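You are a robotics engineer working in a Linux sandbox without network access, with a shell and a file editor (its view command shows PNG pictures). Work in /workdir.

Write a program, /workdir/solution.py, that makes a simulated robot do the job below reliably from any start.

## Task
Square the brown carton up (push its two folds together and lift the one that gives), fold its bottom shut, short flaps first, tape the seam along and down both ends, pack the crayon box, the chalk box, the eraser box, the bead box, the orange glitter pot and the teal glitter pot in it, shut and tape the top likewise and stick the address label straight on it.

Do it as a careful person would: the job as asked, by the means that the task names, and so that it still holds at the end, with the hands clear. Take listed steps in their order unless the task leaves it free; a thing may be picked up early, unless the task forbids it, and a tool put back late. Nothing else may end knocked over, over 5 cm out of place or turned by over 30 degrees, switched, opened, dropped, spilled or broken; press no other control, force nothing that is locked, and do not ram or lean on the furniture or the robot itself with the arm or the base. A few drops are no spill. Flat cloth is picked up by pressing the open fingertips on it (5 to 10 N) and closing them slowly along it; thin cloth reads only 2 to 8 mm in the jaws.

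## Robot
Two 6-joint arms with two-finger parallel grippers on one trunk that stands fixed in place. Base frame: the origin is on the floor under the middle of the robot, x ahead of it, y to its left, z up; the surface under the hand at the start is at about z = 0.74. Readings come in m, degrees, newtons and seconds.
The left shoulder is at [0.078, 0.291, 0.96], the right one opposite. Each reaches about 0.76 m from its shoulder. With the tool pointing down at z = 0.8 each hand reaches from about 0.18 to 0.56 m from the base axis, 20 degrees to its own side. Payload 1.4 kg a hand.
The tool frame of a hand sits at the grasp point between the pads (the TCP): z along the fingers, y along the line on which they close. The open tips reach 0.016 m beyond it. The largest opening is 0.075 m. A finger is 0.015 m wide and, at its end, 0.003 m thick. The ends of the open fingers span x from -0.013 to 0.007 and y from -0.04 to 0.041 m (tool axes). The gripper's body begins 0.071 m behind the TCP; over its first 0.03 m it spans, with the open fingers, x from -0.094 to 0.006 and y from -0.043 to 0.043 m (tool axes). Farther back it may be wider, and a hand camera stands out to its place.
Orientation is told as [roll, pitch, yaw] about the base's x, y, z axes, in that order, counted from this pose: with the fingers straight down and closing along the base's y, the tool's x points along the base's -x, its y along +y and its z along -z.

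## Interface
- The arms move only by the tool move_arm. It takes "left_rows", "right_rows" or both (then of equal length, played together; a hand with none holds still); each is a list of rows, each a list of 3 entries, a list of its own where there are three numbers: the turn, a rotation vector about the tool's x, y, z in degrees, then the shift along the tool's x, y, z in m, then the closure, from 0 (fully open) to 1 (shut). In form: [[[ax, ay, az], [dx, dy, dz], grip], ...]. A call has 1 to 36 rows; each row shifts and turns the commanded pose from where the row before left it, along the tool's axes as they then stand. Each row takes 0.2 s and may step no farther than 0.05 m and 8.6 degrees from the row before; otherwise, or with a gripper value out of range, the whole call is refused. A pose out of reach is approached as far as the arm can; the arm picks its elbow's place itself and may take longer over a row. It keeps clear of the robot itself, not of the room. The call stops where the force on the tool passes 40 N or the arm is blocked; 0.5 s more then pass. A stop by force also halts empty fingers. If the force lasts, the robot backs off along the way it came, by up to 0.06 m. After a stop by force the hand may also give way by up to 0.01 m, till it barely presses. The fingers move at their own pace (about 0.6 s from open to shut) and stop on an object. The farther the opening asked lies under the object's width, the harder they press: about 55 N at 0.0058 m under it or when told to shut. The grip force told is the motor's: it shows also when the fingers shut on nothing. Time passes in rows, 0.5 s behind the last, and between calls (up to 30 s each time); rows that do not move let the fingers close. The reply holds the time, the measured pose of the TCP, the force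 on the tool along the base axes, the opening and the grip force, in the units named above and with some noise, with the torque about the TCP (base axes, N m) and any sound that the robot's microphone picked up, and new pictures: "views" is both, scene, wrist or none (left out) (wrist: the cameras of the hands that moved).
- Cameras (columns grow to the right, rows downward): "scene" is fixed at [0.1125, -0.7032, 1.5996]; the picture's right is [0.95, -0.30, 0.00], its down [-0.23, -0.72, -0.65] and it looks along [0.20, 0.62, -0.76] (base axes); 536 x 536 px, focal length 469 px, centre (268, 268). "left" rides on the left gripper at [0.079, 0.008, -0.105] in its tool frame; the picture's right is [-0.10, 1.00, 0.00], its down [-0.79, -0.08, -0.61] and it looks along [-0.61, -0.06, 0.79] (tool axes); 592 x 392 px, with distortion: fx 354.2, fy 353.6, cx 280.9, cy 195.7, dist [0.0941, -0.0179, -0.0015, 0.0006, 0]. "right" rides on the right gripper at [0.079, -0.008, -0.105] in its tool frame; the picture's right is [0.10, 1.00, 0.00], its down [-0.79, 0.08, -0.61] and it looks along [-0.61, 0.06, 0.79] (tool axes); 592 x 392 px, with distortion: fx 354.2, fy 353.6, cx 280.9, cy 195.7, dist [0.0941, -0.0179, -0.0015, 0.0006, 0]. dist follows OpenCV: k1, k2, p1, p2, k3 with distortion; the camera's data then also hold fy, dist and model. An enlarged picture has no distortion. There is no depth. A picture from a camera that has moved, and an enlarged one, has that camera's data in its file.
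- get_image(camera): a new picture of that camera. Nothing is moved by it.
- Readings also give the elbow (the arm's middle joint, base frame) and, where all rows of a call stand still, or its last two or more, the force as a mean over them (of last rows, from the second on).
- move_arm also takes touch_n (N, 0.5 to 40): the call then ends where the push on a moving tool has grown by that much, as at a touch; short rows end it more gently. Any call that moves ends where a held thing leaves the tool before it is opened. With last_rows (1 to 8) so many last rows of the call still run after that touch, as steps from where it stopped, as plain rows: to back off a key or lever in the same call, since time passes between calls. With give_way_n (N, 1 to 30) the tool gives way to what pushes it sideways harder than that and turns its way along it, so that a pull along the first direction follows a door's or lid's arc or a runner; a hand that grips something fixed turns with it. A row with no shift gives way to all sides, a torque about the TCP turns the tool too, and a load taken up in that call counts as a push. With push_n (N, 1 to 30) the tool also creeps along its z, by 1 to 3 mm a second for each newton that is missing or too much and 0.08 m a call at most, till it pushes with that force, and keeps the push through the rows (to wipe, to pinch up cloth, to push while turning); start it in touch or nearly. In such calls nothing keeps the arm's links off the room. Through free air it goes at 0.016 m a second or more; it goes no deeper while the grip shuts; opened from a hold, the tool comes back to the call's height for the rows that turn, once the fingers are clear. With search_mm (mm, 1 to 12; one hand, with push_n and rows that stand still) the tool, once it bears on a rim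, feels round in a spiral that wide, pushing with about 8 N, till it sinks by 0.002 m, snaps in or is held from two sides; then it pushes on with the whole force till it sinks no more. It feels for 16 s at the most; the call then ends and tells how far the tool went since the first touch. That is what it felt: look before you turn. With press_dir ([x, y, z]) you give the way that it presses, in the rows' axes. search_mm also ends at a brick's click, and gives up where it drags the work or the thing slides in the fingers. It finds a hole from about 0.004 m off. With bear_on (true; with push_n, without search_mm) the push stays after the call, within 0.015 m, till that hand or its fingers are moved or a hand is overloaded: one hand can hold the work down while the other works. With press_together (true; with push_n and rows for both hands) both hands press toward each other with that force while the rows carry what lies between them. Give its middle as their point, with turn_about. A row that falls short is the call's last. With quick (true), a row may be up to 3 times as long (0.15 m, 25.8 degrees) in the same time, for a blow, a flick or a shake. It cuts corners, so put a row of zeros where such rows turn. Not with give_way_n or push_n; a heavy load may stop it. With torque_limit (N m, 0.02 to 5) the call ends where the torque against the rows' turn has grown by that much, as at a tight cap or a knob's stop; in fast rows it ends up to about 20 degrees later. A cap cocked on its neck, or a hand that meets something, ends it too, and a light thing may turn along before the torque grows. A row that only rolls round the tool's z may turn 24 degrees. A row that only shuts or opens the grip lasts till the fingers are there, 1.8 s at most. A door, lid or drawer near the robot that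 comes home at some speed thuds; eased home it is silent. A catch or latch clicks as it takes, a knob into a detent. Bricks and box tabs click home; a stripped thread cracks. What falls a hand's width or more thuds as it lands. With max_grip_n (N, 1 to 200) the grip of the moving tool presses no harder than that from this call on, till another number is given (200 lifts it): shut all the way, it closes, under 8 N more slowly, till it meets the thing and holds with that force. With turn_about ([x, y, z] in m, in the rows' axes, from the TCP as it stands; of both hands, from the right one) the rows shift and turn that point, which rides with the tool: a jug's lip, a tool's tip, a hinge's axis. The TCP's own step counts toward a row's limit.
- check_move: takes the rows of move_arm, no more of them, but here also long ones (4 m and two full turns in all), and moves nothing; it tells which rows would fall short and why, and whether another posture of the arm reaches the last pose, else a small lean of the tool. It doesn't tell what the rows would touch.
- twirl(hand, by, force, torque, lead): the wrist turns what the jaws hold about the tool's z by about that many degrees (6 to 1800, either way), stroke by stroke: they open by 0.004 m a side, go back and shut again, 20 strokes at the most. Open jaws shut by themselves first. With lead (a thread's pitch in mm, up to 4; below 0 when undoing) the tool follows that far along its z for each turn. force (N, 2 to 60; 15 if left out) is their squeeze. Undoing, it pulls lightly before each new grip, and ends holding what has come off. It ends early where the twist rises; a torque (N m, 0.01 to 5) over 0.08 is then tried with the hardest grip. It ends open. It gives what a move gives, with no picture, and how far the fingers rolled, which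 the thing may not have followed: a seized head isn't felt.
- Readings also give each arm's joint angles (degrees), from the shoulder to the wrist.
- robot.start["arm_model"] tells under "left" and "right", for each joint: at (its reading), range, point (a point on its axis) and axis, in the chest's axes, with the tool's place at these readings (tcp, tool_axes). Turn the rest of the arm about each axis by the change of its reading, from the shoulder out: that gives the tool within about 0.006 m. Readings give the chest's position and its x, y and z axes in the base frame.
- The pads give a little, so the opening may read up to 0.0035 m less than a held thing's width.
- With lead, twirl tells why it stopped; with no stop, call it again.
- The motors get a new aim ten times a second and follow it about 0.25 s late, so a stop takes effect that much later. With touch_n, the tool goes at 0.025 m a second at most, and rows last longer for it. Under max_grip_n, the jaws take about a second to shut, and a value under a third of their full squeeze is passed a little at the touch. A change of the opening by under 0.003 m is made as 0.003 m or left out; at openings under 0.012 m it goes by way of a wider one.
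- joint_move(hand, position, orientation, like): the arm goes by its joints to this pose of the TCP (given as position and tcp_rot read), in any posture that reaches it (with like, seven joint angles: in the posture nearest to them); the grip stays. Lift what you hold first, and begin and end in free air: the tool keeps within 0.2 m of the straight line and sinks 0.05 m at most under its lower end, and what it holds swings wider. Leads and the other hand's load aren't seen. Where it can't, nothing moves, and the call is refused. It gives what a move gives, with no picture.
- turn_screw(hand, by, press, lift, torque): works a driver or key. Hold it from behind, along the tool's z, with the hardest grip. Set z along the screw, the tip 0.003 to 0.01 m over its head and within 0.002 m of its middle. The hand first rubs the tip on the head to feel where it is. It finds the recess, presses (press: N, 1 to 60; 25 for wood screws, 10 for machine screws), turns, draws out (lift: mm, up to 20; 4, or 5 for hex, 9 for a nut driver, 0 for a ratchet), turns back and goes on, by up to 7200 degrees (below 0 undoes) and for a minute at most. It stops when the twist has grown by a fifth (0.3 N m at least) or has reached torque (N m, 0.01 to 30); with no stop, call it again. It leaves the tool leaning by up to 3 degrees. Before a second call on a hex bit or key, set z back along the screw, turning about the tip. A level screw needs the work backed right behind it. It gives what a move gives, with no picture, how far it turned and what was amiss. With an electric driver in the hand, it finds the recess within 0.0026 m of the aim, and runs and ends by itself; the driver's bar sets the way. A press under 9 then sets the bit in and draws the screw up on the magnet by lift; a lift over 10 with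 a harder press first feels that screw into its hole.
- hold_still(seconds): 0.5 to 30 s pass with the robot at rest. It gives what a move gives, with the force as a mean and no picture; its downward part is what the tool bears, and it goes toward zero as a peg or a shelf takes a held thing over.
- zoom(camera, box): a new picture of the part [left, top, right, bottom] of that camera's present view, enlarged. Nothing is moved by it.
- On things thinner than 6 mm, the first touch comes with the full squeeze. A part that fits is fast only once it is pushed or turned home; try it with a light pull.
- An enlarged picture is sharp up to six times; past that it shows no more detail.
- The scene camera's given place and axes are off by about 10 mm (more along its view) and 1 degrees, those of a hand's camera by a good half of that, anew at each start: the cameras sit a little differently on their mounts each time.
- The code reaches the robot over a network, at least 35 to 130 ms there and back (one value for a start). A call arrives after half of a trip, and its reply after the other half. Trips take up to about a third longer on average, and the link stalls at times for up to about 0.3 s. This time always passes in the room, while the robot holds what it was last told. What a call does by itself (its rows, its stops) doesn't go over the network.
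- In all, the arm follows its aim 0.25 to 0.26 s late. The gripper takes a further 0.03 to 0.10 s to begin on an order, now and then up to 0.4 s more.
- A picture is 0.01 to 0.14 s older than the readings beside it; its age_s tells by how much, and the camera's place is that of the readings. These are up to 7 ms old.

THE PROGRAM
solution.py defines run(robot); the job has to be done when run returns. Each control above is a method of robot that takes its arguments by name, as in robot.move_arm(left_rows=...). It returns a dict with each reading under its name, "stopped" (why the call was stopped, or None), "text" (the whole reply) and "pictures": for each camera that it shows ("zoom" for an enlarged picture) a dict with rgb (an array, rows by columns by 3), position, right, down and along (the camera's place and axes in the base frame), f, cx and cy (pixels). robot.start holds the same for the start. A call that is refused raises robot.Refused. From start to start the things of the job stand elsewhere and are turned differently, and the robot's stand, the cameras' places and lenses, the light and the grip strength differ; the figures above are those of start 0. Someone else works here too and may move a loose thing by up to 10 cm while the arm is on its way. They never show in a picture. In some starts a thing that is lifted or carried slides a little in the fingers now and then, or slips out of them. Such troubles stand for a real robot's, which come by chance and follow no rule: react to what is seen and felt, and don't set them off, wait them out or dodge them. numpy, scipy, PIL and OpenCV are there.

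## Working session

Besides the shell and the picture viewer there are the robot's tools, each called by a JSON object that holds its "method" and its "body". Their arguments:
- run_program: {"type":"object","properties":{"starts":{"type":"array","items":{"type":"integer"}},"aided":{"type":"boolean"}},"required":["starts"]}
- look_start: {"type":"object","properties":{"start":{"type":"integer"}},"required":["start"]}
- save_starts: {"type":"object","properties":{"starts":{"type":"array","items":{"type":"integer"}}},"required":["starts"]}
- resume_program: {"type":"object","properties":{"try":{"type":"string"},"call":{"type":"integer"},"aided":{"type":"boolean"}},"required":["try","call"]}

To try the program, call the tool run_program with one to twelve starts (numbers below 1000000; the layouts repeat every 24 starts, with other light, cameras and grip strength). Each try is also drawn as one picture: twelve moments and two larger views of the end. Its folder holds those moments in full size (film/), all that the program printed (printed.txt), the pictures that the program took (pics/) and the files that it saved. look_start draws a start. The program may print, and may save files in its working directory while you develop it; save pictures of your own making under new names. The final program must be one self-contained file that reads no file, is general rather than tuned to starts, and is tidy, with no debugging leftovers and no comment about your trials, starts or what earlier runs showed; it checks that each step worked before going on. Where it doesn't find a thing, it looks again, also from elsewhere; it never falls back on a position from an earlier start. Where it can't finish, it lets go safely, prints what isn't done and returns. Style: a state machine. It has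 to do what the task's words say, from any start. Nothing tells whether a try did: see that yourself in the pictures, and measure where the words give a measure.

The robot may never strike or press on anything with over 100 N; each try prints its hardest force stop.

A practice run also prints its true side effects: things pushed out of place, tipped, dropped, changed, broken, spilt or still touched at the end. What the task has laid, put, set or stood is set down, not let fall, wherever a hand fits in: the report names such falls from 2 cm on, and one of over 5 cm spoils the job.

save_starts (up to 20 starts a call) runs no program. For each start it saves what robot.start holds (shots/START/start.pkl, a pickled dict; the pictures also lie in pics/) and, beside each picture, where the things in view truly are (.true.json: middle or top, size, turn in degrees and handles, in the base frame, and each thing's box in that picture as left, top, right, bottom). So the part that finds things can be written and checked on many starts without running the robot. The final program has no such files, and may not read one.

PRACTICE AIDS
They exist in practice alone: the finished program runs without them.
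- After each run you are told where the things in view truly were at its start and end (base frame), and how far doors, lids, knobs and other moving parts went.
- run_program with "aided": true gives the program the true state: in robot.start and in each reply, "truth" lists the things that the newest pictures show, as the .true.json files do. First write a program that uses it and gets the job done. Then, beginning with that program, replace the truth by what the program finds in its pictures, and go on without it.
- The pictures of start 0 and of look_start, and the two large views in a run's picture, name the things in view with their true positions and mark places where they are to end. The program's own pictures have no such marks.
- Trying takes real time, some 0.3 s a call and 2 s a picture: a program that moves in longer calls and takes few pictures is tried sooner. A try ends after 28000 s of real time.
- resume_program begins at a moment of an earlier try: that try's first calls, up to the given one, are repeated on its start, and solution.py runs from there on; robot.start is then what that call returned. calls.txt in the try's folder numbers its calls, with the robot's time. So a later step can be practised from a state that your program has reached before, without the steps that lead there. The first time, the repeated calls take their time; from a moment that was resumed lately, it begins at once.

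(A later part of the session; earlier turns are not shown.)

View /workdir/tmp/m.png

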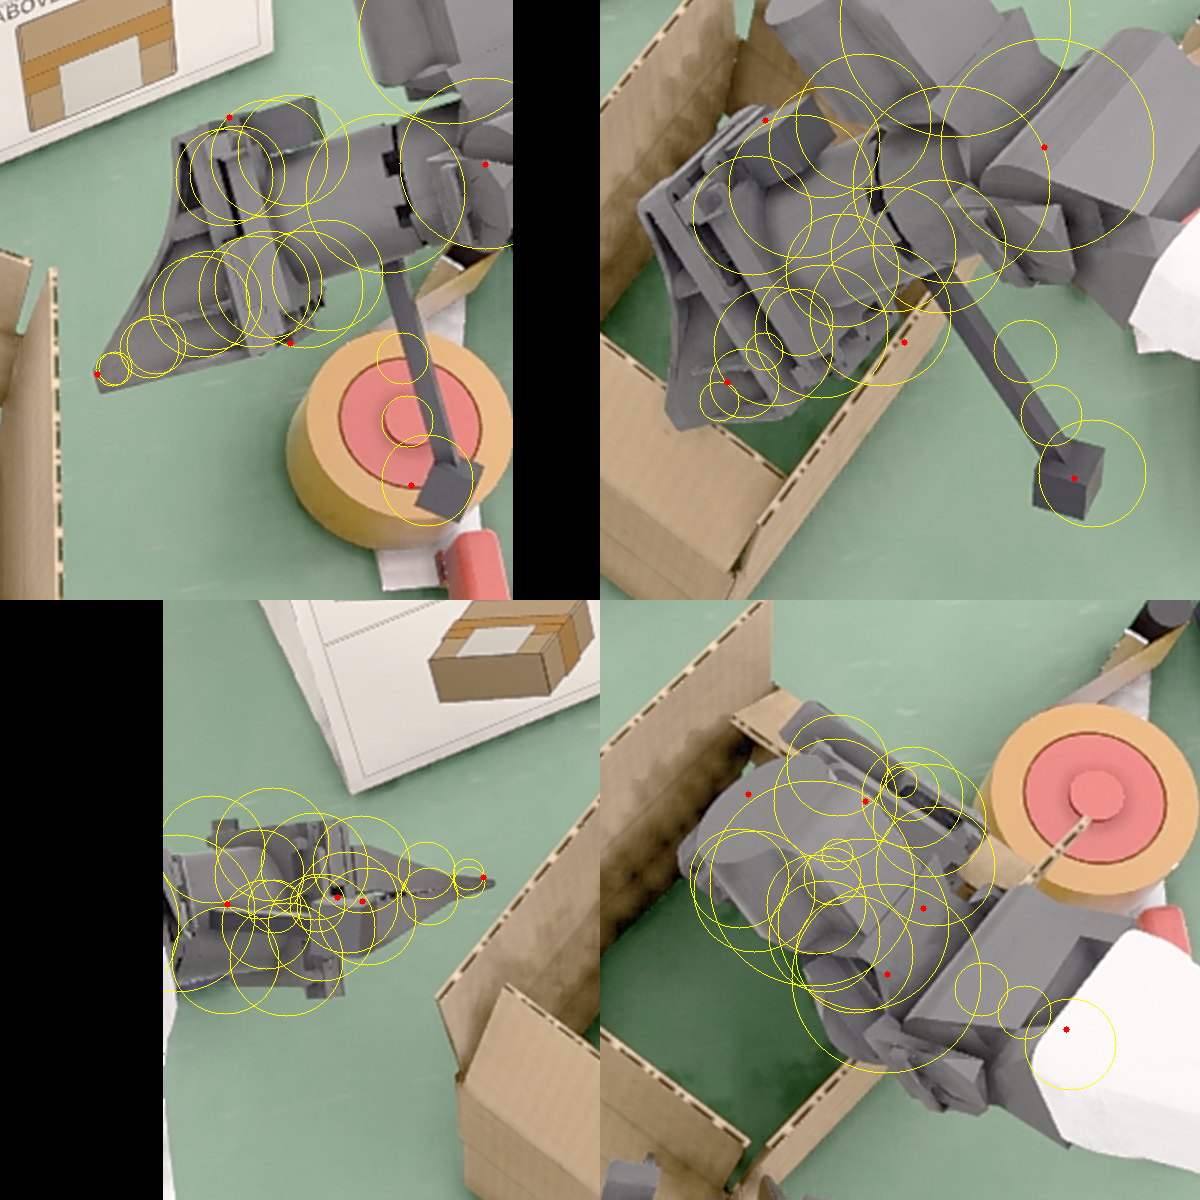

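```bash
cd /workdir; cat tmp/t.py; cat runs/057_start14/log.txt | cut -c1-220
```

```text
import sys; sys.path.insert(0,'/workdir/dev')
from ck import *
out=[]
for run,ck,h in (('053','0160_far','right'),('052','0150_left','right'),('052','0150_left','left'),('057','0169_pressed','right')):
    j=load('runs/%s_start14/ck_%s.pkl'%(run,ck)); f=sorted(glob.glob('runs/%s_start14/pics/*zoom*.png'%run)); 
    f=f[0] if run=='052' else f[-1]; c=picture(f); c=c.placed(j.body.scene_error@c.pose); a=j.body.arms[h]; P=a.pose
    k=2; im=cv2.resize((255*(c.rgb/255.)**.6).astype(np.uint8)[...,::-1],None,fx=k,fy=k,interpolation=cv2.INTER_CUBIC)
    m,r=a.balls(a.q[None])
    for p,rr in zip(m[0][7:],r[7:]):
        u=(c.project(p)+.5)*k; cv2.circle(im,tuple(int(x) for x in u),int(k*c.f[0]*rr/norm(p-c.pose.p)),(0,255,255),1)
    for p in ((-.003,0,.016),(.079,0,-.105),(.006,0,-.071),(-.094,0,-.071),(-.044,0,-.1663)):
        u=(c.project(P@vec(*p))+.5)*k; cv2.circle(im,tuple(int(x) for x in u),3,(0,0,255),-1)
    u=(c.project(P@vec(-.01,0,-.08))*k).astype(int); im=cv2.copyMakeBorder(im,300,300,300,300,0); out.append(im[u[1]:u[1]+600,u[0]:u[0]+600])
cv2.imwrite('tmp/m.png',np.vstack([np.hstack(out[:2]),np.hstack(out[2:])]))
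  right F (-0.01, -35, 1) (2,29,41,29,6,4,3,5,3,3)
cup [30. 65.] 18 [30. 70.] 25
   #147 leaned  Kb:-10 Fb:0 Lb:1 Rb:48 Lt:-1 Lw:92 Rw:92 in (484,-22,902) -57.0 F (420,-64,863) tilt 90
    tube (482,-19,863) yaw -57 axis (1,-1,-100) th 92 n8 res 0.7
== leaned #147 t252 wall 36
  tip angle 51 r 37 force 3.2
#148 t253 53 l (376,30,888) e(1,2,-1) r(1,0,0) f(0,0,2) w50 | r (525,-78,922) e(1,-10,-7) r(-2,0,-1) f(-4,3,-2) w18
   #149 53  Kb:-10 Fb:-1 Lb:1 Rb:45 Lt:-1 Lw:94 Rw:94 in (485,-22,901) -56.0 F (421,-65,861) tilt 90
    tube (482,-17,861) yaw -56 axis (0,0,-100) th 94 n8 res 0.7
  tip angle 50 r 39 force 3.8
#151 t255 58 l (376,31,888) e(1,3,-1) r(1,0,1) f(1,-1,1) w50 | r (518,-73,917) e(3,-17,-6) r(-2,0,-1) f(-5,4,-2) w36
   #152 58  Kb:-10 Fb:-2 Lb:1 Rb:44 Lt:-1 Lw:95 Rw:95 in (485,-23,901) -57.0 F (421,-65,861) tilt 90
    tube (481,-17,861) yaw -57 axis (0,0,-100) th 95 n8 res 0.7
  tip angle 52 r 40 force 5.1
#154 t256 68 l (377,32,887) e(2,4,-1) r(1,0,1) f(0,-1,1) w50 | r (514,-70,916) e(6,-23,0) r(-4,-1,-2) f(-4,4,-4) w41
   #155 68  Kb:-10 Fb:-3 Lb:1 Rb:44 Lt:-1 Lw:96 Rw:96 in (485,-23,901) -58.0 F (420,-64,861) tilt 90
    tube (480,-16,861) yaw -58 axis (0,0,-100) th 96 n8 res 0.7
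  tip angle 52 r 40 force 7.4
#157 t257 80 l (378,33,887) e(2,4,-1) r(1,0,1) f(1,-2,1) w50 | r (514,-69,917) e(9,-26,11) r(-6,-3,-3) f(0,4,-10) w41
   #158 80  Kb:-10 Fb:-3 Lb:1 Rb:44 Lt:-1 Lw:96 Rw:96 in (485,-22,901) -58.0 F (420,-63,861) tilt 90
    tube (481,-15,861) yaw -58 axis (0,0,-100) th 96 n8 res 0.7
  tip angle 51 r 33 force 9.0
#160 t259 92 l (378,33,887) e(2,4,-1) r(1,0,1) f(1,-2,1) w50 | r (519,-72,915) e(15,-31,18) r(-6,-5,-4) f(1,4,-13) w41
   #161 92  Kb:-10 Fb:-3 Lb:1 Rb:44 Lt:-1 Lw:96 Rw:96 in (485,-22,901) -58.0 F (420,-63,861) tilt 90
    tube (481,-16,861) yaw -58 axis (0,0,-100) th 96 n8 res 0.7
  tip angle 51 r 20 force 9.0
#163 t260 108 l (378,33,888) e(2,4,-1) r(1,0,1) f(1,-1,1) w50 | r (527,-78,906) e(21,-34,25) r(-5,-5,-4) f(3,3,-14) w41
   #164 108  Kb:-10 Fb:-2 Lb:1 Rb:37 Lt:-1 Lw:96 Rw:96 in (485,-22,901) -58.0 F (421,-63,861) tilt 90
    tube (481,-16,861) yaw -58 axis (0,0,-100) th 96 n8 res 0.8
  tip angle 48 r 17 force 9.0
#166 t262 125 l (378,32,890) e(3,3,1) r(1,0,1) f(2,-2,0) w50 | r (530,-82,904) e(18,-31,40) r(-5,-6,-4) f(4,1,-12) w41
   #167 125  Kb:-10 Fb:-2 Lb:1 Rb:43 Kw:84 Lw:96 Rw:96 in (486,-23,902) -58.0 F (421,-64,862) tilt 90
    tube (482,-16,862) yaw -58 axis (-1,1,-100) th 96 n8 res 0.6
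   #169 pressed  Kb:-10 Fb:-2 Lb:1 Rb:43 Kw:84 Lw:96 Rw:96 in (486,-23,902) -58.0 F (421,-64,862) tilt 90
    tube (482,-16,862) yaw -57 axis (-1,1,-100) th 96 n8 res 0.8
== pressed #169 t262 wall 55
end #169 t262 wall 55
```

```bash
cd /workdir; python3 - <<'E'
import re
s=open('src/b_arm.py').read()
a=s.index('FINGER_BALLS = vec'); b=s.index('def chain')
s=s[:a]+'''FINGER_BALLS = vec((-.003, .002, .008, .008), (-.002, .004, -.008, .008), (-.016, .004, -.005, .008),
                   (-.005, .008, -.026, .011), (-.027, .007, -.024, .011), (-.008, .012, -.05, .014),
                   (-.038, .011, -.047, .013), (-.063, .011, -.062, .012), (-.084, .011, -.071, .011))
TIP_BALLS = [9, 10, 11, 18, 19, 20]
PALM_BALLS = vec(*[(x, y, -.086, .017) for x in (-.009, -.044, -.079) for y in (-.031, 0, .031)],
                 (-.044, 0, -.125, .036), (-.082, 0, -.118, .018), (.018, 0, -.122, .011),
                 (.046, 0, -.12, .011), (.082, 0, -.116, .021))


'''+s[b:]
open('src/b_arm.py','w').write(s)
E
cat src/*.py > tmp/lib.py; python3 tmp/t.py
cat > tmp/r1.py <<'E'
import sys; sys.path.insert(0,'/workdir/dev')
from off import *
def log(*a): print(*a)
def ints(v): return '(' + ','.join('%d' % round(x) for x in v) + ')'
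exec(open('dev/fold.py').read())
b=fake_body()
for x,y,yaw in ((.48,-.02,-55),(.48,-.02,-40),(.48,-.02,-25),(.48,-.02,-70),(.45,-.03,-55),(.45,-.03,-40),(.48,.04,-25),(.45,-.06,-55)):
    S=standing(x,y,yaw); print(x,y,yaw)
    best_hold(b,'right',FAR,pinch_keys(0,25,50)[1:]+[(58,44,.036,.054),(80,32,.04,.058),(92,25,.04,.058),(125,30,.04,.056)],[S])
E
python3 tmp/r1.py
```

```text
0.48 -0.02 -55
  right F (0.03, -20, 1) (24,22,4,4,4,4,4)
0.48 -0.02 -40
  right F (0.03, -20, 1) (4,22,4,4,4,4,4)
0.48 -0.02 -25
  right F (0.0, -35, 1) (5,23,9,9,9,9,-3)
0.48 -0.02 -70
  right F (0.03, -20, 1) (27,22,4,4,4,4,4)
0.45 -0.03 -55
  right F (0.02, -10, 1) (6,18,23,21,23,23,4)
0.45 -0.03 -40
  right F (0.03, -20, 1) (21,22,4,4,4,4,4)
0.48 0.04 -25
  right F (0.04, -50, 1) (-2,-2,-4,-4,-2,-2,-6)
0.45 -0.06 -55
  right F (0.02, -10, 1) (9,23,25,24,24,23,4)
```

View /workdir/tmp/m.png

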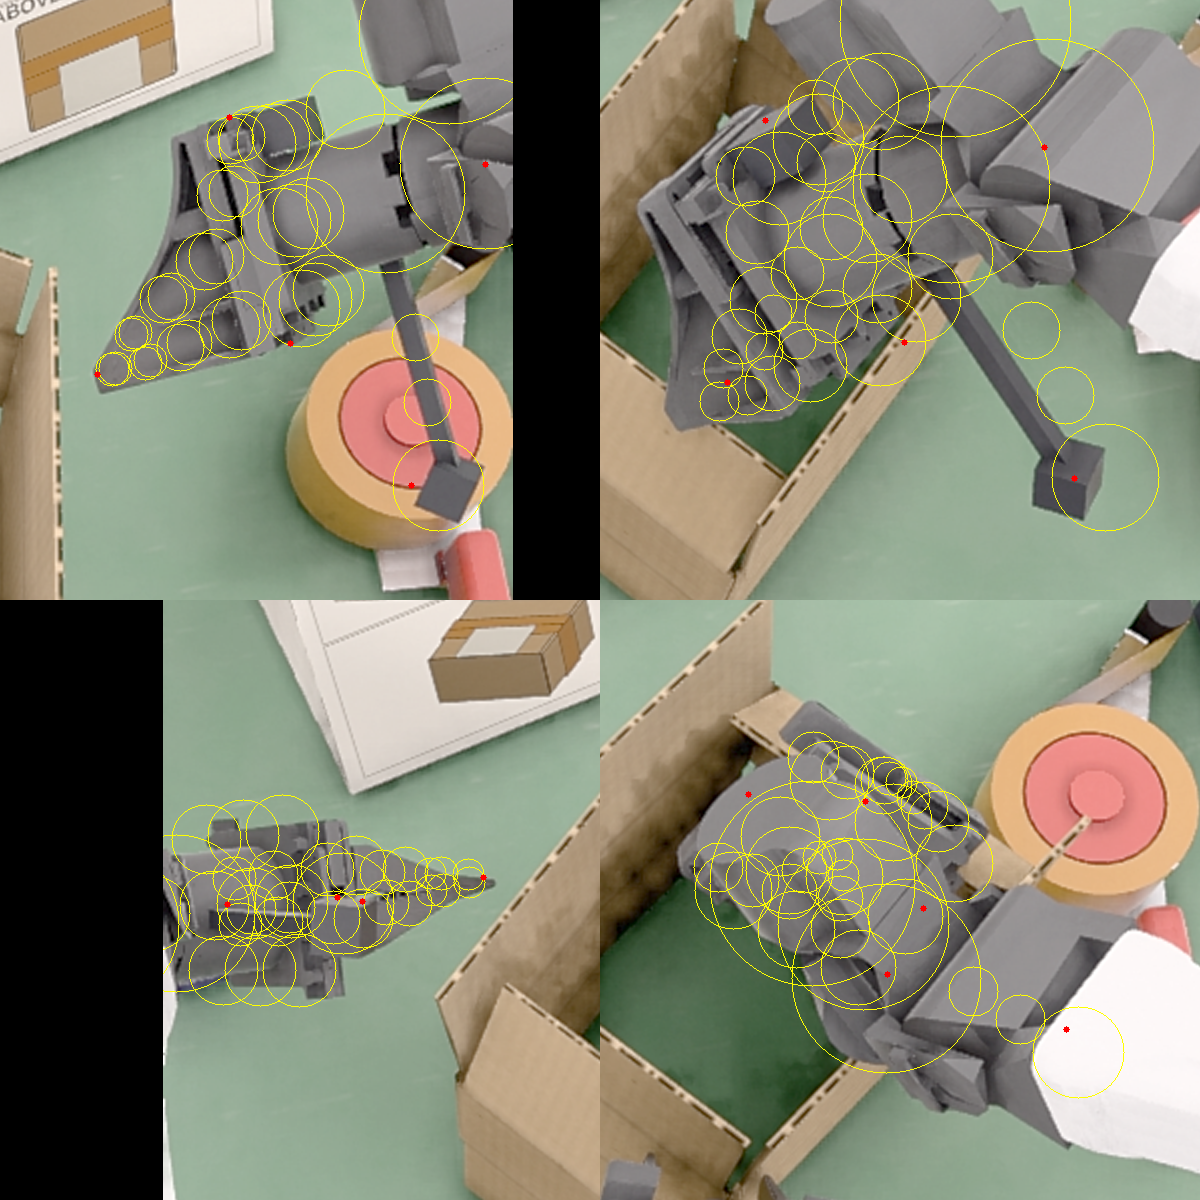

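```bash
cd /workdir; python3 - <<'E'
s=open('src/b_arm.py').read()
a=s.index('FINGER_BALLS = vec'); b=s.index('TIP_BALLS')
s=s[:a]+'''FINGER_BALLS = vec((-.003, .002, .008, .008), (-.002, .004, -.008, .008), (-.017, .004, -.009, .008),
                   (-.005, .008, -.026, .011), (-.029, .007, -.028, .011), (-.008, .012, -.05, .014),
                   (-.042, .011, -.045, .013), (-.063, .011, -.055, .012), (-.082, .011, -.061, .011))
'''+s[b:]
open('src/b_arm.py','w').write(s)
E
cat src/*.py > tmp/lib.py
cat >> dev/off.py <<'E'
def log(*a): print(*a)
def ints(v): return '(' + ','.join('%d' % round(x) for x in v) + ')'
import lib; lib.log=log
def why(b,h,poses,obstacles=(),width=None):
    out=[]
    for P in poses:
        q=b.arms[h].angles(P); m,r=b.arms[h].balls(q[None],width); s='j%s:%.0f'%(ints(q),room_in_joints(q))
        if len(obstacles):
            d=np.array([distance_to(o,m[0])-r for o in obstacles]); k=np.unravel_index(d.argmin(),d.shape); s+=' o%d b%d %.0f'%(k[0],k[1],1000*d.min())
        out.append(s)
    print('   ',' | '.join(out))
E
cat > tmp/r1.py <<'E'
import sys; sys.path.insert(0,'/workdir/dev')
from off import *
exec(open('dev/fold.py').read())
b=fake_body()
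for x,y,yaw in ((.48,-.02,-55),(.48,-.05,-55),(.45,-.03,-55)):
    S=standing(x,y,yaw); print(x,y,yaw)
    for hold in ((0,-10,1),(0,-20,1),(-.01,-15,1)):
        print(hold); why(b,'right',[astride(S,FAR,hold,*k) for k in pinch_keys(0,25,50)[1:]+[(80,32,.04,.058),(125,20,.04,.056)]],[S.flap(RIGHT),S.flap(LEFT)],.03)
E
python3 tmp/r1.py
```

```text
0.48 -0.02 -55
(0, -10, 1)
    j(22,63,-13,118,87,-13):-37 o0 b9 43 | j(33,64,6,95,113,-7):-18 o0 b12 37 | j(42,63,30,78,139,-1):6 o1 b17 -0 | j(41,64,25,81,121,1):1 o1 b17 -0 | j(37,58,41,68,109,-2):17 o0 b39 -8
(0, -20, 1)
    j(21,51,34,73,84,-13):10 o0 b14 50 | j(33,42,55,58,111,-11):30 o1 b17 38 | j(42,44,67,46,138,-12):30 o0 b39 15 | j(42,44,63,51,121,-5):37 o0 b39 11 | j(37,43,69,45,108,-5):43 o0 b38 -3
(-0.01, -15, 1)
    j(22,63,-3,104,86,-13):-27 o0 b9 25 | j(33,57,27,77,112,-9):3 o1 b16 25 | j(42,55,46,63,139,-7):22 o1 b17 -2 | j(41,55,42,67,121,-2):18 o1 b17 -2 | j(37,53,51,58,109,-4):27 o0 b39 -9
0.48 -0.05 -55
(0, -10, 1)
    j(19,63,-5,111,86,-16):-29 o0 b9 21 | j(30,55,32,79,113,-10):8 o1 b17 23 | j(39,52,51,65,139,-5):23 o1 b17 -0 | j(39,52,48,69,121,-2):19 o1 b17 -0 | j(34,51,55,61,108,-5):27 o0 b39 -8
(0, -20, 1)
    j(18,46,43,70,83,-16):18 o0 b14 50 | j(30,37,64,53,110,-14):35 o1 b17 38 | j(39,38,77,38,137,-16):31 o0 b39 15 | j(39,38,73,46,120,-8):42 o0 b39 11 | j(34,39,77,40,107,-8):48 o0 b38 -3
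(-0.01, -15, 1)
    j(19,62,4,98,85,-16):-20 o0 b10 42 | j(30,48,45,67,112,-12):21 o1 b16 25 | j(39,47,60,53,138,-11):30 o1 b17 -2 | j(39,48,56,59,121,-5):29 o1 b17 -2 | j(34,47,62,53,108,-7):35 o0 b39 -9
0.45 -0.03 -55
(0, -10, 1)
    j(22,62,10,97,87,-12):-14 o0 b12 50 | j(34,48,44,75,113,-6):13 o1 b17 23 | j(43,51,53,69,140,1):19 o1 b17 -0 | j(43,50,52,70,122,3):18 o1 b17 -0 | j(38,48,61,60,109,-1):28 o0 b39 -8
(0, -20, 1)
    j(22,39,56,64,84,-13):24 o0 b14 50 | j(34,34,70,53,112,-10):35 o1 b17 38 | j(44,37,78,43,139,-10):29 o0 b39 15 | j(43,37,75,48,122,-3):40 o0 b39 11 | j(38,36,81,40,109,-4):48 o0 b38 -3
(-0.01, -15, 1)
    j(22,52,32,80,86,-12):8 o1 b13 43 | j(34,43,53,65,113,-8):23 o1 b16 25 | j(43,46,62,57,139,-5):29 o1 b17 -2 | j(43,46,60,60,122,0):28 o1 b17 -2 | j(38,44,67,52,109,-2):36 o0 b39 -9
```

```bash
cd /workdir; cat dev/layouts.py; python3 dev/layouts.py; cat dev/gunlib.py; cat dev/reach7.py
```

```text
import json,glob,sys,numpy as np
def layout(n):
    T={}
    for f in sorted(glob.glob(f'/workdir/shots/{n}/pics/*.true.json')):
        for t in json.load(open(f))['things']: T.setdefault(t['name'],t)
    return T
if __name__=='__main__':
  for n in range(24):
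    T=layout(n); c=T['brown carton inside']; y=np.radians(c['yaw']); m=np.array(c['top'][:2])+.075*np.array([np.cos(y),np.sin(y)])+.04*np.array([-np.sin(y),np.cos(y)])
    g=T.get('red tape gun'); l=T.get('address label')
    R=np.array([[np.cos(y),-np.sin(y)],[np.sin(y),np.cos(y)]])
    goods=' '.join('%s(%d,%d)'%((k[:2],)+tuple(100*np.array(T[k]['centre'][:2]))) for k in ['crayon box','chalk box','eraser box','bead box','orange glitter pot','teal glitter pot'] if k in T)
    print('%2d flat(%d,%d)%4d'%(n,100*m[0],100*m[1],c['yaw']),'grip(%d,%d)%d'%(100*g['handles'][0][0],100*g['handles'][0][1],g['yaw']) if g else '-','lab(%d,%d)%d'%(100*l['centre'][0],100*l['centre'][1],l['yaw']) if l else '-',goods)
 0 flat(40,-2)  14 grip(25,-30)9 lab(40,-48)-103 cr(27,19) ch(27,43) er(38,41) be(55,39) or(44,27) te(44,18)
 1 flat(50,-2) -26 grip(38,-26)-2 lab(48,-48)-86 cr(40,36) ch(74,25) er(51,34) be(46,20) or(36,23) te(30,35)
 2 flat(37,14) -61 - lab(28,-34)-81 cr(29,41) ch(50,41) er(54,53) be(39,40) or(45,52) te(52,22)
 3 flat(44,11) -70 - lab(54,-38)-65 cr(68,9) ch(49,37) er(60,26) be(57,48) or(69,29) te(64,37)
 4 flat(43,-4)-108 - lab(37,-46)-71 cr(52,48) ch(66,34) er(50,23) be(60,20) or(40,22) te(52,33)
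 5 flat(43,7)-110 - lab(46,-35)-74 cr(48,37) ch(50,57) er(63,46) be(38,49) or(61,33) te(72,27)
 6 flat(40,4) -90 - lab(37,-37)-90 cr(31,31) ch(52,44) er(61,30) be(43,46) or(57,1) te(52,31)
 7 flat(51,3) -87 - lab(45,-41)-70 cr(57,31) ch(53,46) er(65,21) be(45,30) or(36,37) te(73,39)
 8 flat(49,5)-102 - lab(51,-41)-100 cr(40,32) ch(35,45) er(52,33) be(61,45) or(72,28) te(44,42)
 9 flat(44,9)-114 - lab(34,-39)-108 cr(31,28) ch(35,39) er(47,35) be(45,45) or(65,13) te(65,31)
10 flat(43,-9)-124 - lab(41,-50)-78 cr(58,32) ch(42,41) er(30,5) be(37,15) or(58,17) te(34,31)
11 flat(50,-4) -91 - lab(60,-51)-61 cr(52,21) ch(57,34) er(74,29) be(73,13) or(40,39) te(65,18)
12 flat(39,12) -90 grip(37,-20)2 lab(42,-32)-90 cr(58,18) ch(35,50) er(68,38) be(46,54) or(45,36) te(46,46)
13 flat(32,0) -94 - lab(40,-45)-65 cr(34,30) ch(31,41) er(56,1) be(54,36) or(50,13) te(56,27)
14 flat(44,3) -97 - lab(57,-40)-89 cr(39,35) ch(51,39) er(65,28) be(66,48) or(61,37) te(45,50)
15 flat(51,2) -68 grip(43,-26)1 lab(46,-44)-110 cr(43,29) ch(42,40) er(69,6) be(67,42) or(71,18) te(61,33)
16 flat(33,-5) -96 - lab(31,-51)-82 cr(50,32) ch(35,24) er(56,16) or(46,17) te(28,18)
17 flat(49,7) -80 - lab(51,-37)-65 cr(63,48) ch(47,43) er(73,28) be(49,55) or(75,50) te(57,36)
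18 flat(53,14)  -8 - lab(44,-36)-122 cr(46,33) ch(46,45) er(60,40) be(55,53) or(69,48) te(34,49)
19 flat(28,-1)-102 - lab(43,-43)-104 cr(57,18) ch(30,45) er(23,35) be(55,29) or(32,21) te(42,18)
20 flat(44,10) -94 grip(38,-18)2 lab(55,-35)-74 cr(65,12) ch(44,49) er(71,47) be(71,33) or(59,42) te(42,37)
21 flat(49,0) -69 - lab(44,-42)-94 cr(48,32) ch(35,29) er(38,42) be(48,42) or(63,34) te(66,43)
22 flat(38,-4)-109 grip(35,-36)15 lab(48,-50)-113 cr(45,21) ch(28,25) er(62,-1) be(42,42) or(58,15) te(46,33)
23 flat(36,5)-117 - lab(43,-36)-81 cr(34,30) ch(30,45) er(47,30) be(54,51) or(48,40) te(68,42)
ROLLER=vec(.137,-.051,.029)
def gun_grip(rev,al=0,x=-.055):
    return tip_at(vec(x,-.017,.005),rot(Y,-al)@rot(Z,180*rev)@DOWN)
def gun_true():
    t=SPY.truth['red tape gun']; log('   gun',t['call'],t['centre'],t['yaw'],t['tilt'],t.get('handles')); return t
def gun_on(B,x,z,lam):
    R=np.column_stack([-(sin(lam)*X+cos(lam)*Z),-(cos(lam)*X-sin(lam)*Z),Y])
    return B@Pose(vec(x,0,z)-R@ROLLER,R)
def take(body,P,grip=1):
    up=P.shifted(.07*Z); body.travel('right',up,.35); body.move(right=P.shifted(.025*Z)); body.settle('right'); body.move(right=P,speed=.05); body.settle('right',tries=1); arms('at',['right'])
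    body.move(right=[1,1,1,1]); arms('shut',['right'])
GUN_BALLS=vec((.137,-.051,.012,.016),(.137,-.051,.044,.016),(.105,-.035,.028,.03),(.032,.009,.028,.06),(-.09,-.017,.029,.02),(-.135,-.017,.029,.02))
def holding(r,H):
    r.held=H; r.weight=4.3; r.weight_at=H@vec(.02,0,.028); r.presses_at=H@ROLLER; r.load=np.c_[H@GUN_BALLS[:,:3],GUN_BALLS[:,3]]
import sys; sys.path.insert(0,'/workdir/dev')
from off import *
exec(open('/workdir/dev/gunlib.py').read())
b=fake_body(); r=b.right
for al in (0,15):
  H=gun_grip(1,al).inverse(); holding(r,H)
  print('al',al)
  for x in (.40,.44,.48,.52):
    for y in (-.06,0,.06):
      row=[]
      for yaw in (0,-15,-25,-35,-45,-60):
        res=[]
        for top in (.91,.837):
            B=level(x,y,top,yaw+180)
            W=[gun_on(B,px,pz,th)@H.inverse() for px,pz,th in ((-.122,-.05,-25),(-.12,.01,-10),(-.1,.012,10),(0,.012,25),(.11,.012,45),(.122,-.05,58),(.122,-.05,35))]
            e=b.ease('right',stack(W),[block(BASE,(.2,-1,.5),(1,1,.74))],width=.022); res.append('%3d@%d'%(e.min(),e.argmin()))
        row.append('/'.join(res))
      print(x,y,' | '.join(row))
```

```bash
cd /workdir; python3 - <<'E'
s=open('dev/fold.py').read()
a=s.index('def astride'); b=s.index('def pinch(')
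s=s[:a]+'''Key = namedtuple("Key", "angle lean width radius skew centred", defaults=(1.0, False))
def astride(C, side, hold, key):
    """The tool pose whose outer fingertip lies on a flap at this angle, with the hand leaning into the carton."""
    along, skew, flip = hold
    skew = skew * key.skew
    R = C.flap_frame(side, 1, key.lean).R
    point = C.flap_frame(side, 1, key.angle) @ vec(-SKIN, along, key.radius) + R[:, 0] * (SKIN if key.centred else max(key.width / 2, SKIN))
    return tip_at(point, R @ axes(vec(0, sin(skew), -cos(skew)), y=flip * X))
HOLDS = [(float(u), k, f) for u in np.linspace(-.04, .04, 17).round(3) for k in range(-44, 45, 4) for f in (1, -1)]
def pinch_keys(start, *leans):
    return [Key(start, start, .045, .09, 1, True), Key(start, start, .045, .045, 1, True)] + [Key(a, a, 0, .045) for a in leans]
PRESS = [Key(*k) for k in [(53, 47, .018, .048), (58, 44, .036, .054), (68, 40, .04, .058), (80, 32, .04, .058), (92, 22, .04, .058, .9), (108, 12, .04, .056, .75), (125, 6, .04, .056, .6)]]
def best_hold(body, h, side, keys, cartons, holds=HOLDS, partner=None):
    rooms = []
    for k, key in enumerate(keys):
        C = cartons[min(k, len(cartons) - 1)]
        rooms.append(body.ease(h, stack([astride(C, side, hold, key) for hold in holds]), [C.flap(s) for s in range(4) if s != side and C.upper[s] < 80],
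                               width=key.width, partner=body.other(h).q if partner is None else partner[min(k, len(partner) - 1)]))
    rooms = np.array(rooms); rooms[0] += 6
    k = ((np.maximum(18 - rooms, 0) ** 2).sum(0) + [.2 * abs(o[1]) + 300 * abs(o[0]) for o in holds]).argmin()
    log(' ', h, 'NFRL'[side], holds[k], ints(rooms[:, k]))
    return holds[k], [astride(cartons[min(n, len(cartons) - 1)], side, holds[k], key) for n, key in enumerate(keys)]
'''+s[b:]
s=s.replace("press_keys(50, 125)","PRESS")
a=s.index('def press('); b=s.index('def brace')
s=s[:a]+'''def press(body, h, S, side, hold, dbg):
    body.move(**{h: [(astride(S, side, hold, key), closure(key.width), 2.7 * S.flap_frame(side, 1, key.angle).R[:, 0]) for key in PRESS[:4]]}, speed=.05, spin=25); dbg('80')
    body.move(**{h: [(astride(S, side, hold, key), closure(key.width), 2.7 * S.flap_frame(side, 1, key.angle).R[:, 0]) for key in PRESS[4:]]}, speed=.05, spin=25); dbg('125')
    body.move(**{h: [(astride(S, side, hold, key), FREE) for key in PRESS[-2:1:-1]]}, speed=.12)
'''+s[b:]
open('dev/fold.py','w').write(s)
E
cat > tmp/r1.py <<'E'
import sys; sys.path.insert(0,'/workdir/dev')
from off import *
exec(open('dev/fold.py').read())
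b=fake_body()
for x,y,yaw in ((.48,-.02,-55),(.48,-.05,-55),(.45,-.03,-55),(.44,.04,-55),(.49,.0,-55),(.49,.0,-65),(.42,.04,-45)):
    S=standing(x,y,yaw); print(x,y,yaw,end='')
    best_hold(b,'right',FAR,pinch_keys(0,25,50)+PRESS,[S])
E
python3 tmp/r1.py
```

```text
0.48 -0.02 -55  right F (0.01, -24, 1) (18,28,34,17,17,17,17,17,19,17,9)
0.48 -0.05 -55  right F (0.01, -24, 1) (23,30,34,17,17,17,17,17,19,17,9)
0.45 -0.03 -55  right F (0.015, -20, 1) (20,27,35,19,19,19,19,19,22,20,10)
0.44 0.04 -55  right F (0.015, -20, 1) (14,23,27,19,19,19,19,19,22,20,10)
0.49 0.0 -55  right F (0.005, -28, 1) (17,30,31,15,15,15,14,14,15,14,7)
0.49 0.0 -65  right F (0.01, -24, 1) (21,30,31,17,17,17,17,17,19,17,9)
0.42 0.04 -45  right F (0.01, -24, 1) (23,30,34,17,17,17,17,17,19,17,9)
```

```bash
cd /workdir; sed -i 's/TOE, HEEL = vec(-.0105, 0, .016), vec(-.094, 0, -.063)/TOE, HEEL = vec(-.0105, 0, .016), vec(-.091, 0, -.052)/; s/tilt=43.5, toward=180/tilt=40, toward=180/' dev/fold.py
python3 - <<'E'
s=open('/workdir/dev/x40.py').read()
s=s.replace("first_short(body,C,S,dbg); C=step('far')","hold=first_short(body,C,S,lambda t:0); press(body,'right',S,FAR,hold,dbg); C=step('far')")
open('/workdir/dev/x40.py','w').write(s)
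E
cat dev/fold.py dev/x40.py > tmp/e.py; dev/b.sh tmp/e.py runs/047_start14/ck_0135_put.pkl
```

```text
resume: runs/047_start14/ck_0135_put.pkl
```

{"method": "resume_program", "body": {"try": "047_start14", "call": 135, "aided": true}}

```text
start 14: the program ran to its end; ended at 260 s after 18 calls; force stops 0; side effects: mailing is still touched; mailing left is still touched; mailing right bottom is still touched; picture: runs/058_start14/film.png
truly, at the start (base frame, m): brown carton middle [0.458, 0.111, 0.742], turned -97.0 degrees; crayon box middle [0.397, 0.357, 0.75], turned -139.0 degrees; brown carton inside top [0.419, 0.116, 0.818], turned -97.0 degrees; chalk box middle [0.515, 0.395, 0.752], turned -133.0 degrees; eraser box middle [0.652, 0.281, 0.754], turned -88.0 degrees; bead box middle [0.668, 0.488, 0.755], turned 157.0 degrees; orange glitter pot middle [0.612, 0.379, 0.761], turned -89.0 degrees; teal glitter pot middle [0.458, 0.507, 0.761], turned 27.0 degrees; address label middle [0.58, -0.406, 0.815], turned -89.0 degrees; brown carton back bottom flap middle [0.357, -0.027, 0.751], turned to 0.0 degrees (shut 90.0, open 0.0); brown carton back wall middle [0.44, -0.037, 0.751], turned to 178.0 degrees (shut 90.0, open 0.0); brown carton front bottom flap middle [0.375, 0.122, 0.742], turned to 0.0 degrees (shut 90.0, open 0.0); brown carton left bottom flap middle [0.383, 0.151, 0.748], turned to 0.0 degrees (shut 90.0, open 0.0); brown carton left wall middle [0.462, 0.141, 0.748], turned to 2.0 degrees (shut 90.0, open 0.0); brown carton back top flap middle [0.523, -0.048, 0.751], turned to 0.0 degrees (shut 90.0, open 0.0); brown carton front top flap middle [0.542, 0.101, 0.742], turned to 0.0 degrees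 (shut 90.0, open 0.0)
truly, at the end (base frame, m): brown carton middle [0.426, -0.04, 0.867], turned -75.0 degrees; crayon box middle [0.397, 0.357, 0.75], turned -139.0 degrees; chalk box middle [0.515, 0.395, 0.752], turned -133.0 degrees; eraser box middle [0.652, 0.281, 0.754], turned -88.0 degrees; bead box middle [0.668, 0.488, 0.755], turned 157.0 degrees; orange glitter pot middle [0.612, 0.379, 0.761], turned -89.0 degrees; teal glitter pot middle [0.458, 0.507, 0.761], turned 27.0 degrees; address label middle [0.58, -0.406, 0.815], turned -89.0 degrees; brown carton right bottom flap middle [0.498, -0.075, 0.946], turned to 29.7 degrees (shut 90.0, open 0.0); brown carton right wall middle [0.513, -0.093, 0.872], turned to 115.1 degrees (shut 90.0, open 0.0); brown carton front bottom flap middle [0.415, -0.038, 0.949], turned to -12.0 degrees (shut 90.0, open 0.0); brown carton left wall middle [0.456, 0.112, 0.861], turned to 115.1 degrees (shut 90.0, open 0.0); brown carton left bottom flap middle [0.453, 0.115, 0.941], turned to 0.7 degrees (shut 90.0, open 0.0); brown carton back bottom flap middle [0.547, 0.064, 0.95], turned to -10.3 degrees (shut 90.0, open 0.0); brown carton front top flap middle [0.429, -0.043, 0.783], turned to -0.2 degrees (shut 90.0, open 0.0); brown carton back wall middle [0.543, 0.059, 0.867], turned to 64.9 degrees (shut 90.0, open 0.0)
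truly, parts that move: brown carton back bottom flap turns from 90 (shut) to 0 (open) degrees: 0 at the start, -10.4 to 0 on the way, -10.3 at the end; brown carton back wall turns from 90 (shut) to 0 (open) degrees: 178 at the start, 64.9 to 178 on the way, 64.9 at the end; brown carton front bottom flap turns from 90 (shut) to 0 (open) degrees: 0 at the start, -12 to 0 on the way, -12 at the end; brown carton left bottom flap turns from 90 (shut) to 0 (open) degrees: 0 at the start, 0 to 0.7 on the way, 0.7 at the end; brown carton left wall turns from 90 (shut) to 0 (open) degrees: 2 at the start, 2 to 115.2 on the way, 115.1 at the end; brown carton back top flap turns from 90 (shut) to 0 (open) degrees: 0 at the start, 0 to 1 on the way, 1 at the end; brown carton front top flap turns from 90 (shut) to 0 (open) degrees: 0 at the start, -0.2 to 0 on the way, -0.2 at the end; brown carton right bottom flap turns from 90 (shut) to 0 (open) degrees: 0 at the start, -0.9 to 49.4 on the way, 29.7 at the end
```

```bash
cd /workdir; dev/l.sh 4 0.6
```

```text
/workdir/runs/058_start14
  right F (0.0, -32, 1) (9,26,42,28,14,14,13,12,11,11,10,7)
cup [30. 65.] 18 [30. 70.] 25
#148 t255 80 l (379,35,888) e(4,6,-1) r(1,0,2) f(-2,0,2) w50 | r (507,-72,920) e(9,-25,14) r(-5,-3,-3) f(0,3,-8) w40
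   #149 80  Kb:-10 Fb:-1 Lb:1 Rb:45 tube (484,-14,861) yaw -57 th 94
#150 t257 125 l (379,34,889) e(4,6,0) r(1,0,2) f(-2,0,2) w50 | r (539,-75,906) e(36,-23,35) r(-3,-9,-3) f(-1,3,-11) w40
   #151 125  Kb:-10 Fb:-1 Lb:1 Rb:23 tube (488,-11,861) yaw -56 th 94
   #153 far  Kb:-10 Fb:-12 Lb:1 Rb:30 tube (485,10,867) yaw -75 axis (4,-4,-100) th 115
== far #153 t259 wall 51
end #153 t259 wall 51
```

View /workdir/tmp/m.png

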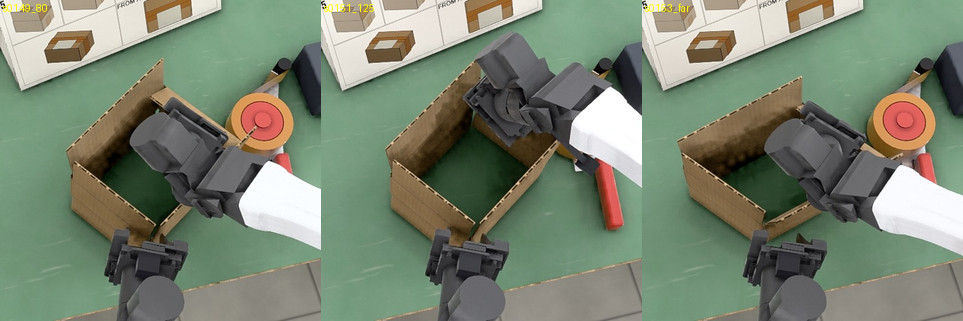

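```bash
cd /workdir; python3 - <<'E'
import cv2,numpy as np
ims=[]
for f,box in (('runs/058_start14/s0149_80.jpg',(170,110,430,370)),('runs/058_start14/s0151_125.jpg',(170,60,430,320))):
    im=cv2.imread(f); im=im[box[1]:box[3],box[0]:box[2]]; im=(255*(im/255.)**.65).astype(np.uint8); ims.append(cv2.resize(im,(592,592),interpolation=cv2.INTER_CUBIC))
w=[(255*(cv2.imread('runs/057_start14/s0%d_w.jpg'%n)/255.)**.65).astype(np.uint8) for n in (153,159)]
cv2.imwrite('tmp/m.png',np.vstack([np.hstack(ims),np.hstack(w)]))
E
```

```text
(no output)
```

View /workdir/tmp/m.png

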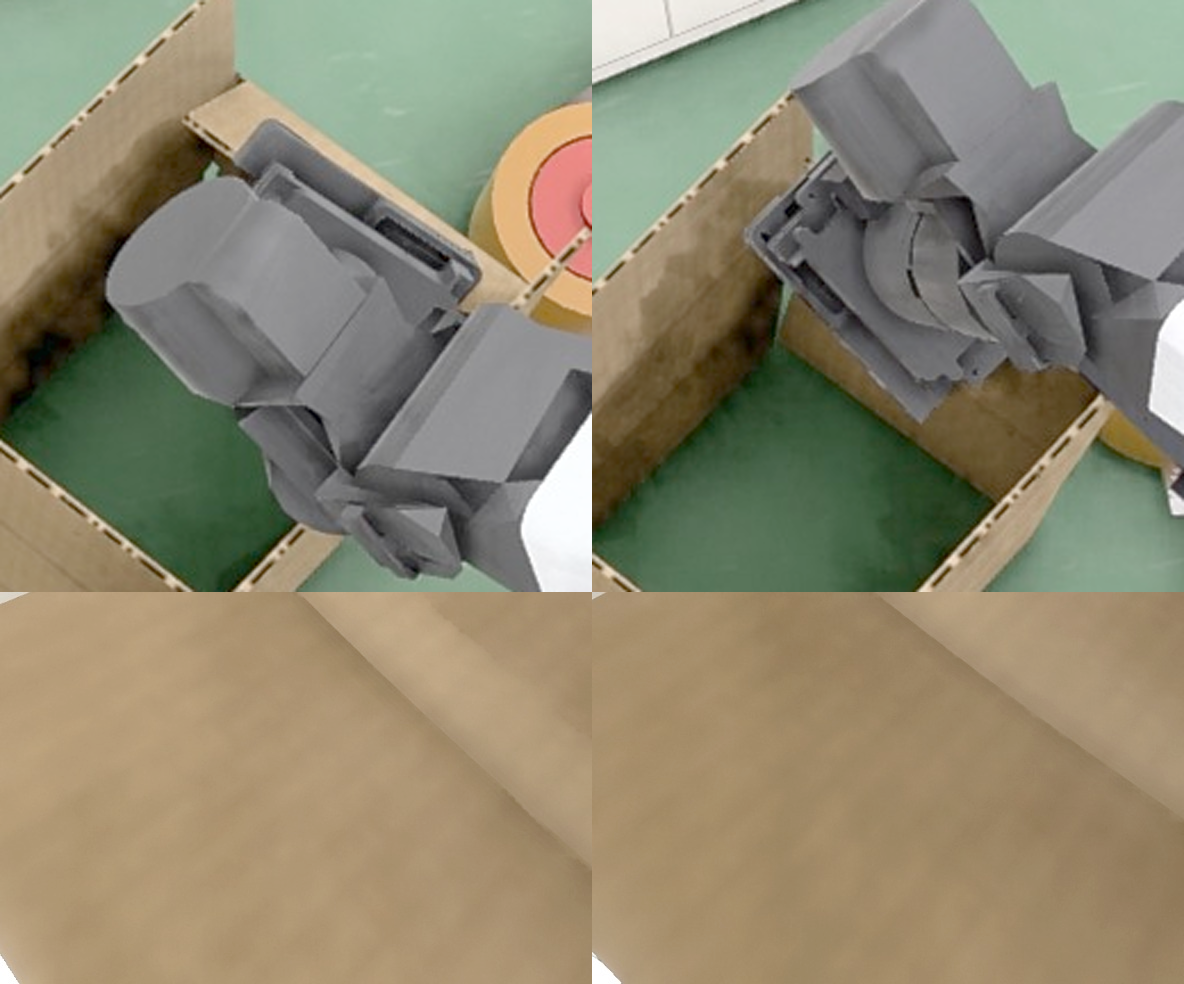

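```bash
cd /workdir; for r in 042 043 044 050; do echo == $r; python3 dev/short.py runs/${r}_start14/log.txt | cut -c1-190 | head -24; done
```

```text
== 042
   #124 start  Kb:-11 Fb:0 Lb:1 Rb:-0 tube (433,-9,864) yaw -19 axis (-2,-2,-100) th 90
   #126 put  Kb:-10 Fb:0 Lb:1 Rb:0 tube (369,-2,861) yaw -24 th 90
== put #126 t195 wall 5
room 9.018661404818147
  #127 t201 move_arm !!  left hand out of reach, approached as far as the arm can: row 13 (row 13: the arm would meet the other arm; short by 0.038 m and 6.0 degrees)
#132 t212 ready l (246,54,960) e(1,0,1) r(0,-1,0) f(-2,1,-1) w0 | r (493,-58,959) e(1,0,1) r(0,0,0) f(2,1,0) w0
#133 t214 0 l (269,47,954) e(1,3,-5) r(1,0,0) f(0,-1,0) w0 | r (472,-47,956) e(3,1,-3) r(0,0,-1) f(-2,0,0) w0
   #134 0  Kb:-10 Fb:0 Lb:2 Rb:2 tube (371,-3,861) yaw -24 th 90
#135 t215 15 l (276,44,949) e(-4,6,-9) r(3,1,0) f(5,-4,-3) w0 | r (461,-45,952) e(5,-4,-6) r(1,0,0) f(-4,2,-3) w0
   #136 15  Kb:-10 Fb:0 Lb:12 Rb:13 tube (370,-3,861) yaw -24 th 89
#137 t216 30 l (284,45,938) e(-9,12,-15) r(4,3,-1) f(5,-4,-2) w0 | r (460,-39,949) e(16,-3,-4) r(1,-3,0) f(-5,2,-3) w0
   #138 30  Kb:-10 Fb:0 Lb:24 Rb:18 tube (371,-3,861) yaw -24 th 89
#139 t218 60 l (305,31,927) e(-8,8,-7) r(2,2,-1) f(2,-2,-4) w0 | r (433,-30,933) e(9,-3,-1) r(0,-1,-1) f(-2,2,-4) w0
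   #140 60  Kb:-10 Fb:-1 Lb:54 Rb:62 tube (374,-4,861) yaw -24 th 86
#141 t220 90 l (314,26,912) e(-7,7,5) r(1,2,-1) f(5,-5,-11) w0 | r (425,-25,913) e(10,-2,6) r(0,-2,-2) f(-2,1,-4) w0
   #142 90  Kb:-10 Fb:-2 Lb:90 Rb:86 tube (377,-6,861) yaw -24 th 87
#143 t222 120 l (323,15,887) e(7,-7,8) r(-1,-1,0) f(-1,-2,-9) w0 | r (419,-25,878) e(-1,0,-2) r(0,0,0) f(2,-1,-2) w0
   #144 120  Kb:-10 Fb:-2 Lb:117 Rb:123 tube (377,-6,861) yaw -24 th 87
== over #144 t222 wall 33
Traceback (most recent call last):
  File "solution.py", line 1127, in run
    experiment(job, job.body, state)
    ~~~~~~~~~~^^^^^^^^^^^^^^^^^^^^^^
  File "solution.py", line 1178, in experiment
== 043
   #146 off  Kb:-10 Fb:-2 Lb:63 Rb:67 tube (378,-6,861) yaw -24 th 87
== shorts #148 t237 wall 13
   #149 parked  tube (378,-6,861) yaw -24 th 87
room 13.393455092735513
#155 t250 ready l (430,97,952) e(1,0,-4) r(0,0,0) f(-2,-2,-3) w0 | r (327,-111,955) e(-2,-1,-1) r(0,0,0) f(1,2,-3) w0
#156 t252 15 l (417,62,953) e(9,9,-9) r(1,-1,2) f(-4,-7,-6) w0 | r (345,-71,955) e(-3,-5,-7) r(0,1,0) f(3,6,-5) w0
   #157 15  Kb:6 Fb:6 Lb:64 Rb:67 tube (383,-6,861) yaw -26 th 90
#158 t253 45 l (427,60,933) e(29,31,-16) r(6,-4,5) f(-4,-11,-8) w0 | r (335,-70,913) e(-24,-28,-36) r(-7,7,-2) f(3,7,0) w0
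   #159 45  Kb:6 Fb:5 Lb:64 Rb:67 tube (389,-6,861) yaw -31 th 90
#160 t255 75 l (432,60,932) e(41,45,6) r(6,-5,8) f(0,-19,-21) w0 | r (335,-66,905) e(-30,-39,-21) r(-7,8,-2) f(10,17,-19) w0
   #161 75  Kb:6 Fb:6 Lb:64 Rb:67 tube (391,-4,861) yaw -32 th 90
#162 t256 90 l (450,57,932) e(60,45,21) r(4,-9,9) f(1,-21,-25) w0 | r (340,-60,902) e(-27,-35,-9) r(-6,7,-3) f(11,19,-23) w0
   #163 90  Kb:6 Fb:5 Lb:64 Rb:67 tube (400,-2,861) yaw -36 th 90
#164 t257 98 l (457,59,930) e(67,47,26) r(4,-10,10) f(1,-22,-26) w0 | r (342,-57,901) e(-24,-32,-3) r(-5,7,-2) f(12,20,-25) w0
   #165 98  Kb:6 Fb:4 Lb:64 Rb:67 tube (403,1,861) yaw -36 th 90
== longs #165 t257 wall 35
   #167 off  Kb:6 Fb:5 Lb:64 Rb:67 tube (387,-3,873) yaw -39 axis (-6,3,-100) th 90
== off #167 t259 wall 38
   #169 10s  Kb:6 Fb:5 Lb:64 Rb:67 tube (385,-3,875) yaw -39 axis (-6,3,-100) th 90
end #169 t270 wall 51

== 044
left (-90, 0, np.float64(0.030000000000000013), 0) 11.306953086349463
#154 t248 down l (314,57,905) e(2,1,32) r(0,-2,0) f(3,-2,-14) w55
   #155 down  Kb:-10 Fb:-2 Lb:91 Rb:67 tube (375,-3,864) yaw -24 axis (4,0,-100) th 88
#156 t249 0.035 l (312,59,906) e(10,-2,33) r(-1,-3,1) f(1,-3,-10) w35
0.4
   #157 0.035  Kb:-10 Fb:-2 Lb:87 Rb:66 tube (382,-5,861) yaw -24 th 88
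#158 t251 0.022 l (310,60,906) e(13,-4,33) r(-1,-5,1) f(1,-2,-10) w22
0.3
   #159 0.022  Kb:-10 Fb:-2 Lb:86 Rb:66 tube (386,-6,861) yaw -24 th 88
#160 t252 0.012 l (308,60,906) e(16,-5,32) r(-2,-5,1) f(0,-2,-9) w12
0.4
   #161 0.012  Kb:-10 Fb:-2 Lb:86 Rb:66 tube (389,-7,861) yaw -24 th 88
   #163 off  Kb:-10 Fb:-2 Lb:63 Rb:66 tube (389,-7,861) yaw -24 th 88
right (90, 16, np.float64(0.030000000000000013), 0) 7.879682999547738
#170 t270 down r (450,-70,878) e(-5,0,5) r(0,1,0) f(1,1,-6) w55
   #171 down  Kb:-10 Fb:-2 Rb:123 tube (389,-7,861) yaw -24 th 87
#172 t272 0.035 r (458,-71,878) e(-6,2,4) r(1,0,0) f(0,-1,-1) w33
1.8
   #173 0.035  Kb:-10 Fb:-1 Rb:134 tube (390,-9,861) yaw -22 th 87
  #174 t274 move_arm !! stopped in row 3 (right hand): the held thing left the tool; the commanded pose is now the measured one stopped in row 3 (right hand): the held thing left the tool; t
#174 t274 0.022 r (465,-74,878) e(0,0,0) r(0,0,0) f(0,0,0) w21
3.3
   #175 0.022  Kb:-10 Fb:-1 Rb:148 tube (391,-10,861) yaw -21 th 87
  #176 t275 move_arm !! stopped in row 3 (right hand): the held thing left the tool; the commanded pose is now the measured one stopped in row 3 (right hand): the held thing left the tool; t
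== 050
right (1, 0.015, -40, 1) 4
#141 t238 leaned l (242,561,933) e(0,0,-1) r(0,0,0) f(-2,0,-4) w40 | r (529,-21,933) e(-4,1,2) r(1,1,1) f(0,0,0) w2
   #142 leaned  Kb:-10 Fb:0 Lb:1 Rb:51 tube (491,32,861) yaw -50 th 85
== leaned #142 t238 wall 16
left room -6
#148 t254 folded l (438,90,857) e(-14,18,-26) r(4,5,2) f(-2,0,2) w0 | r (538,-46,934) e(5,-24,3) r(-3,-1,-4) f(-3,3,-2) w2
   #149 folded  Kb:-20 Fb:-0 Lb:1 Rb:54 tube (489,-8,863) yaw -43 axis (1,-2,-100) th 73
   #152 near  Kb:-10 Fb:1 Lb:2 Rb:30 tube (460,27,861) yaw -47 th 78
== near #152 t263 wall 56
end #152 t263 wall 56
```

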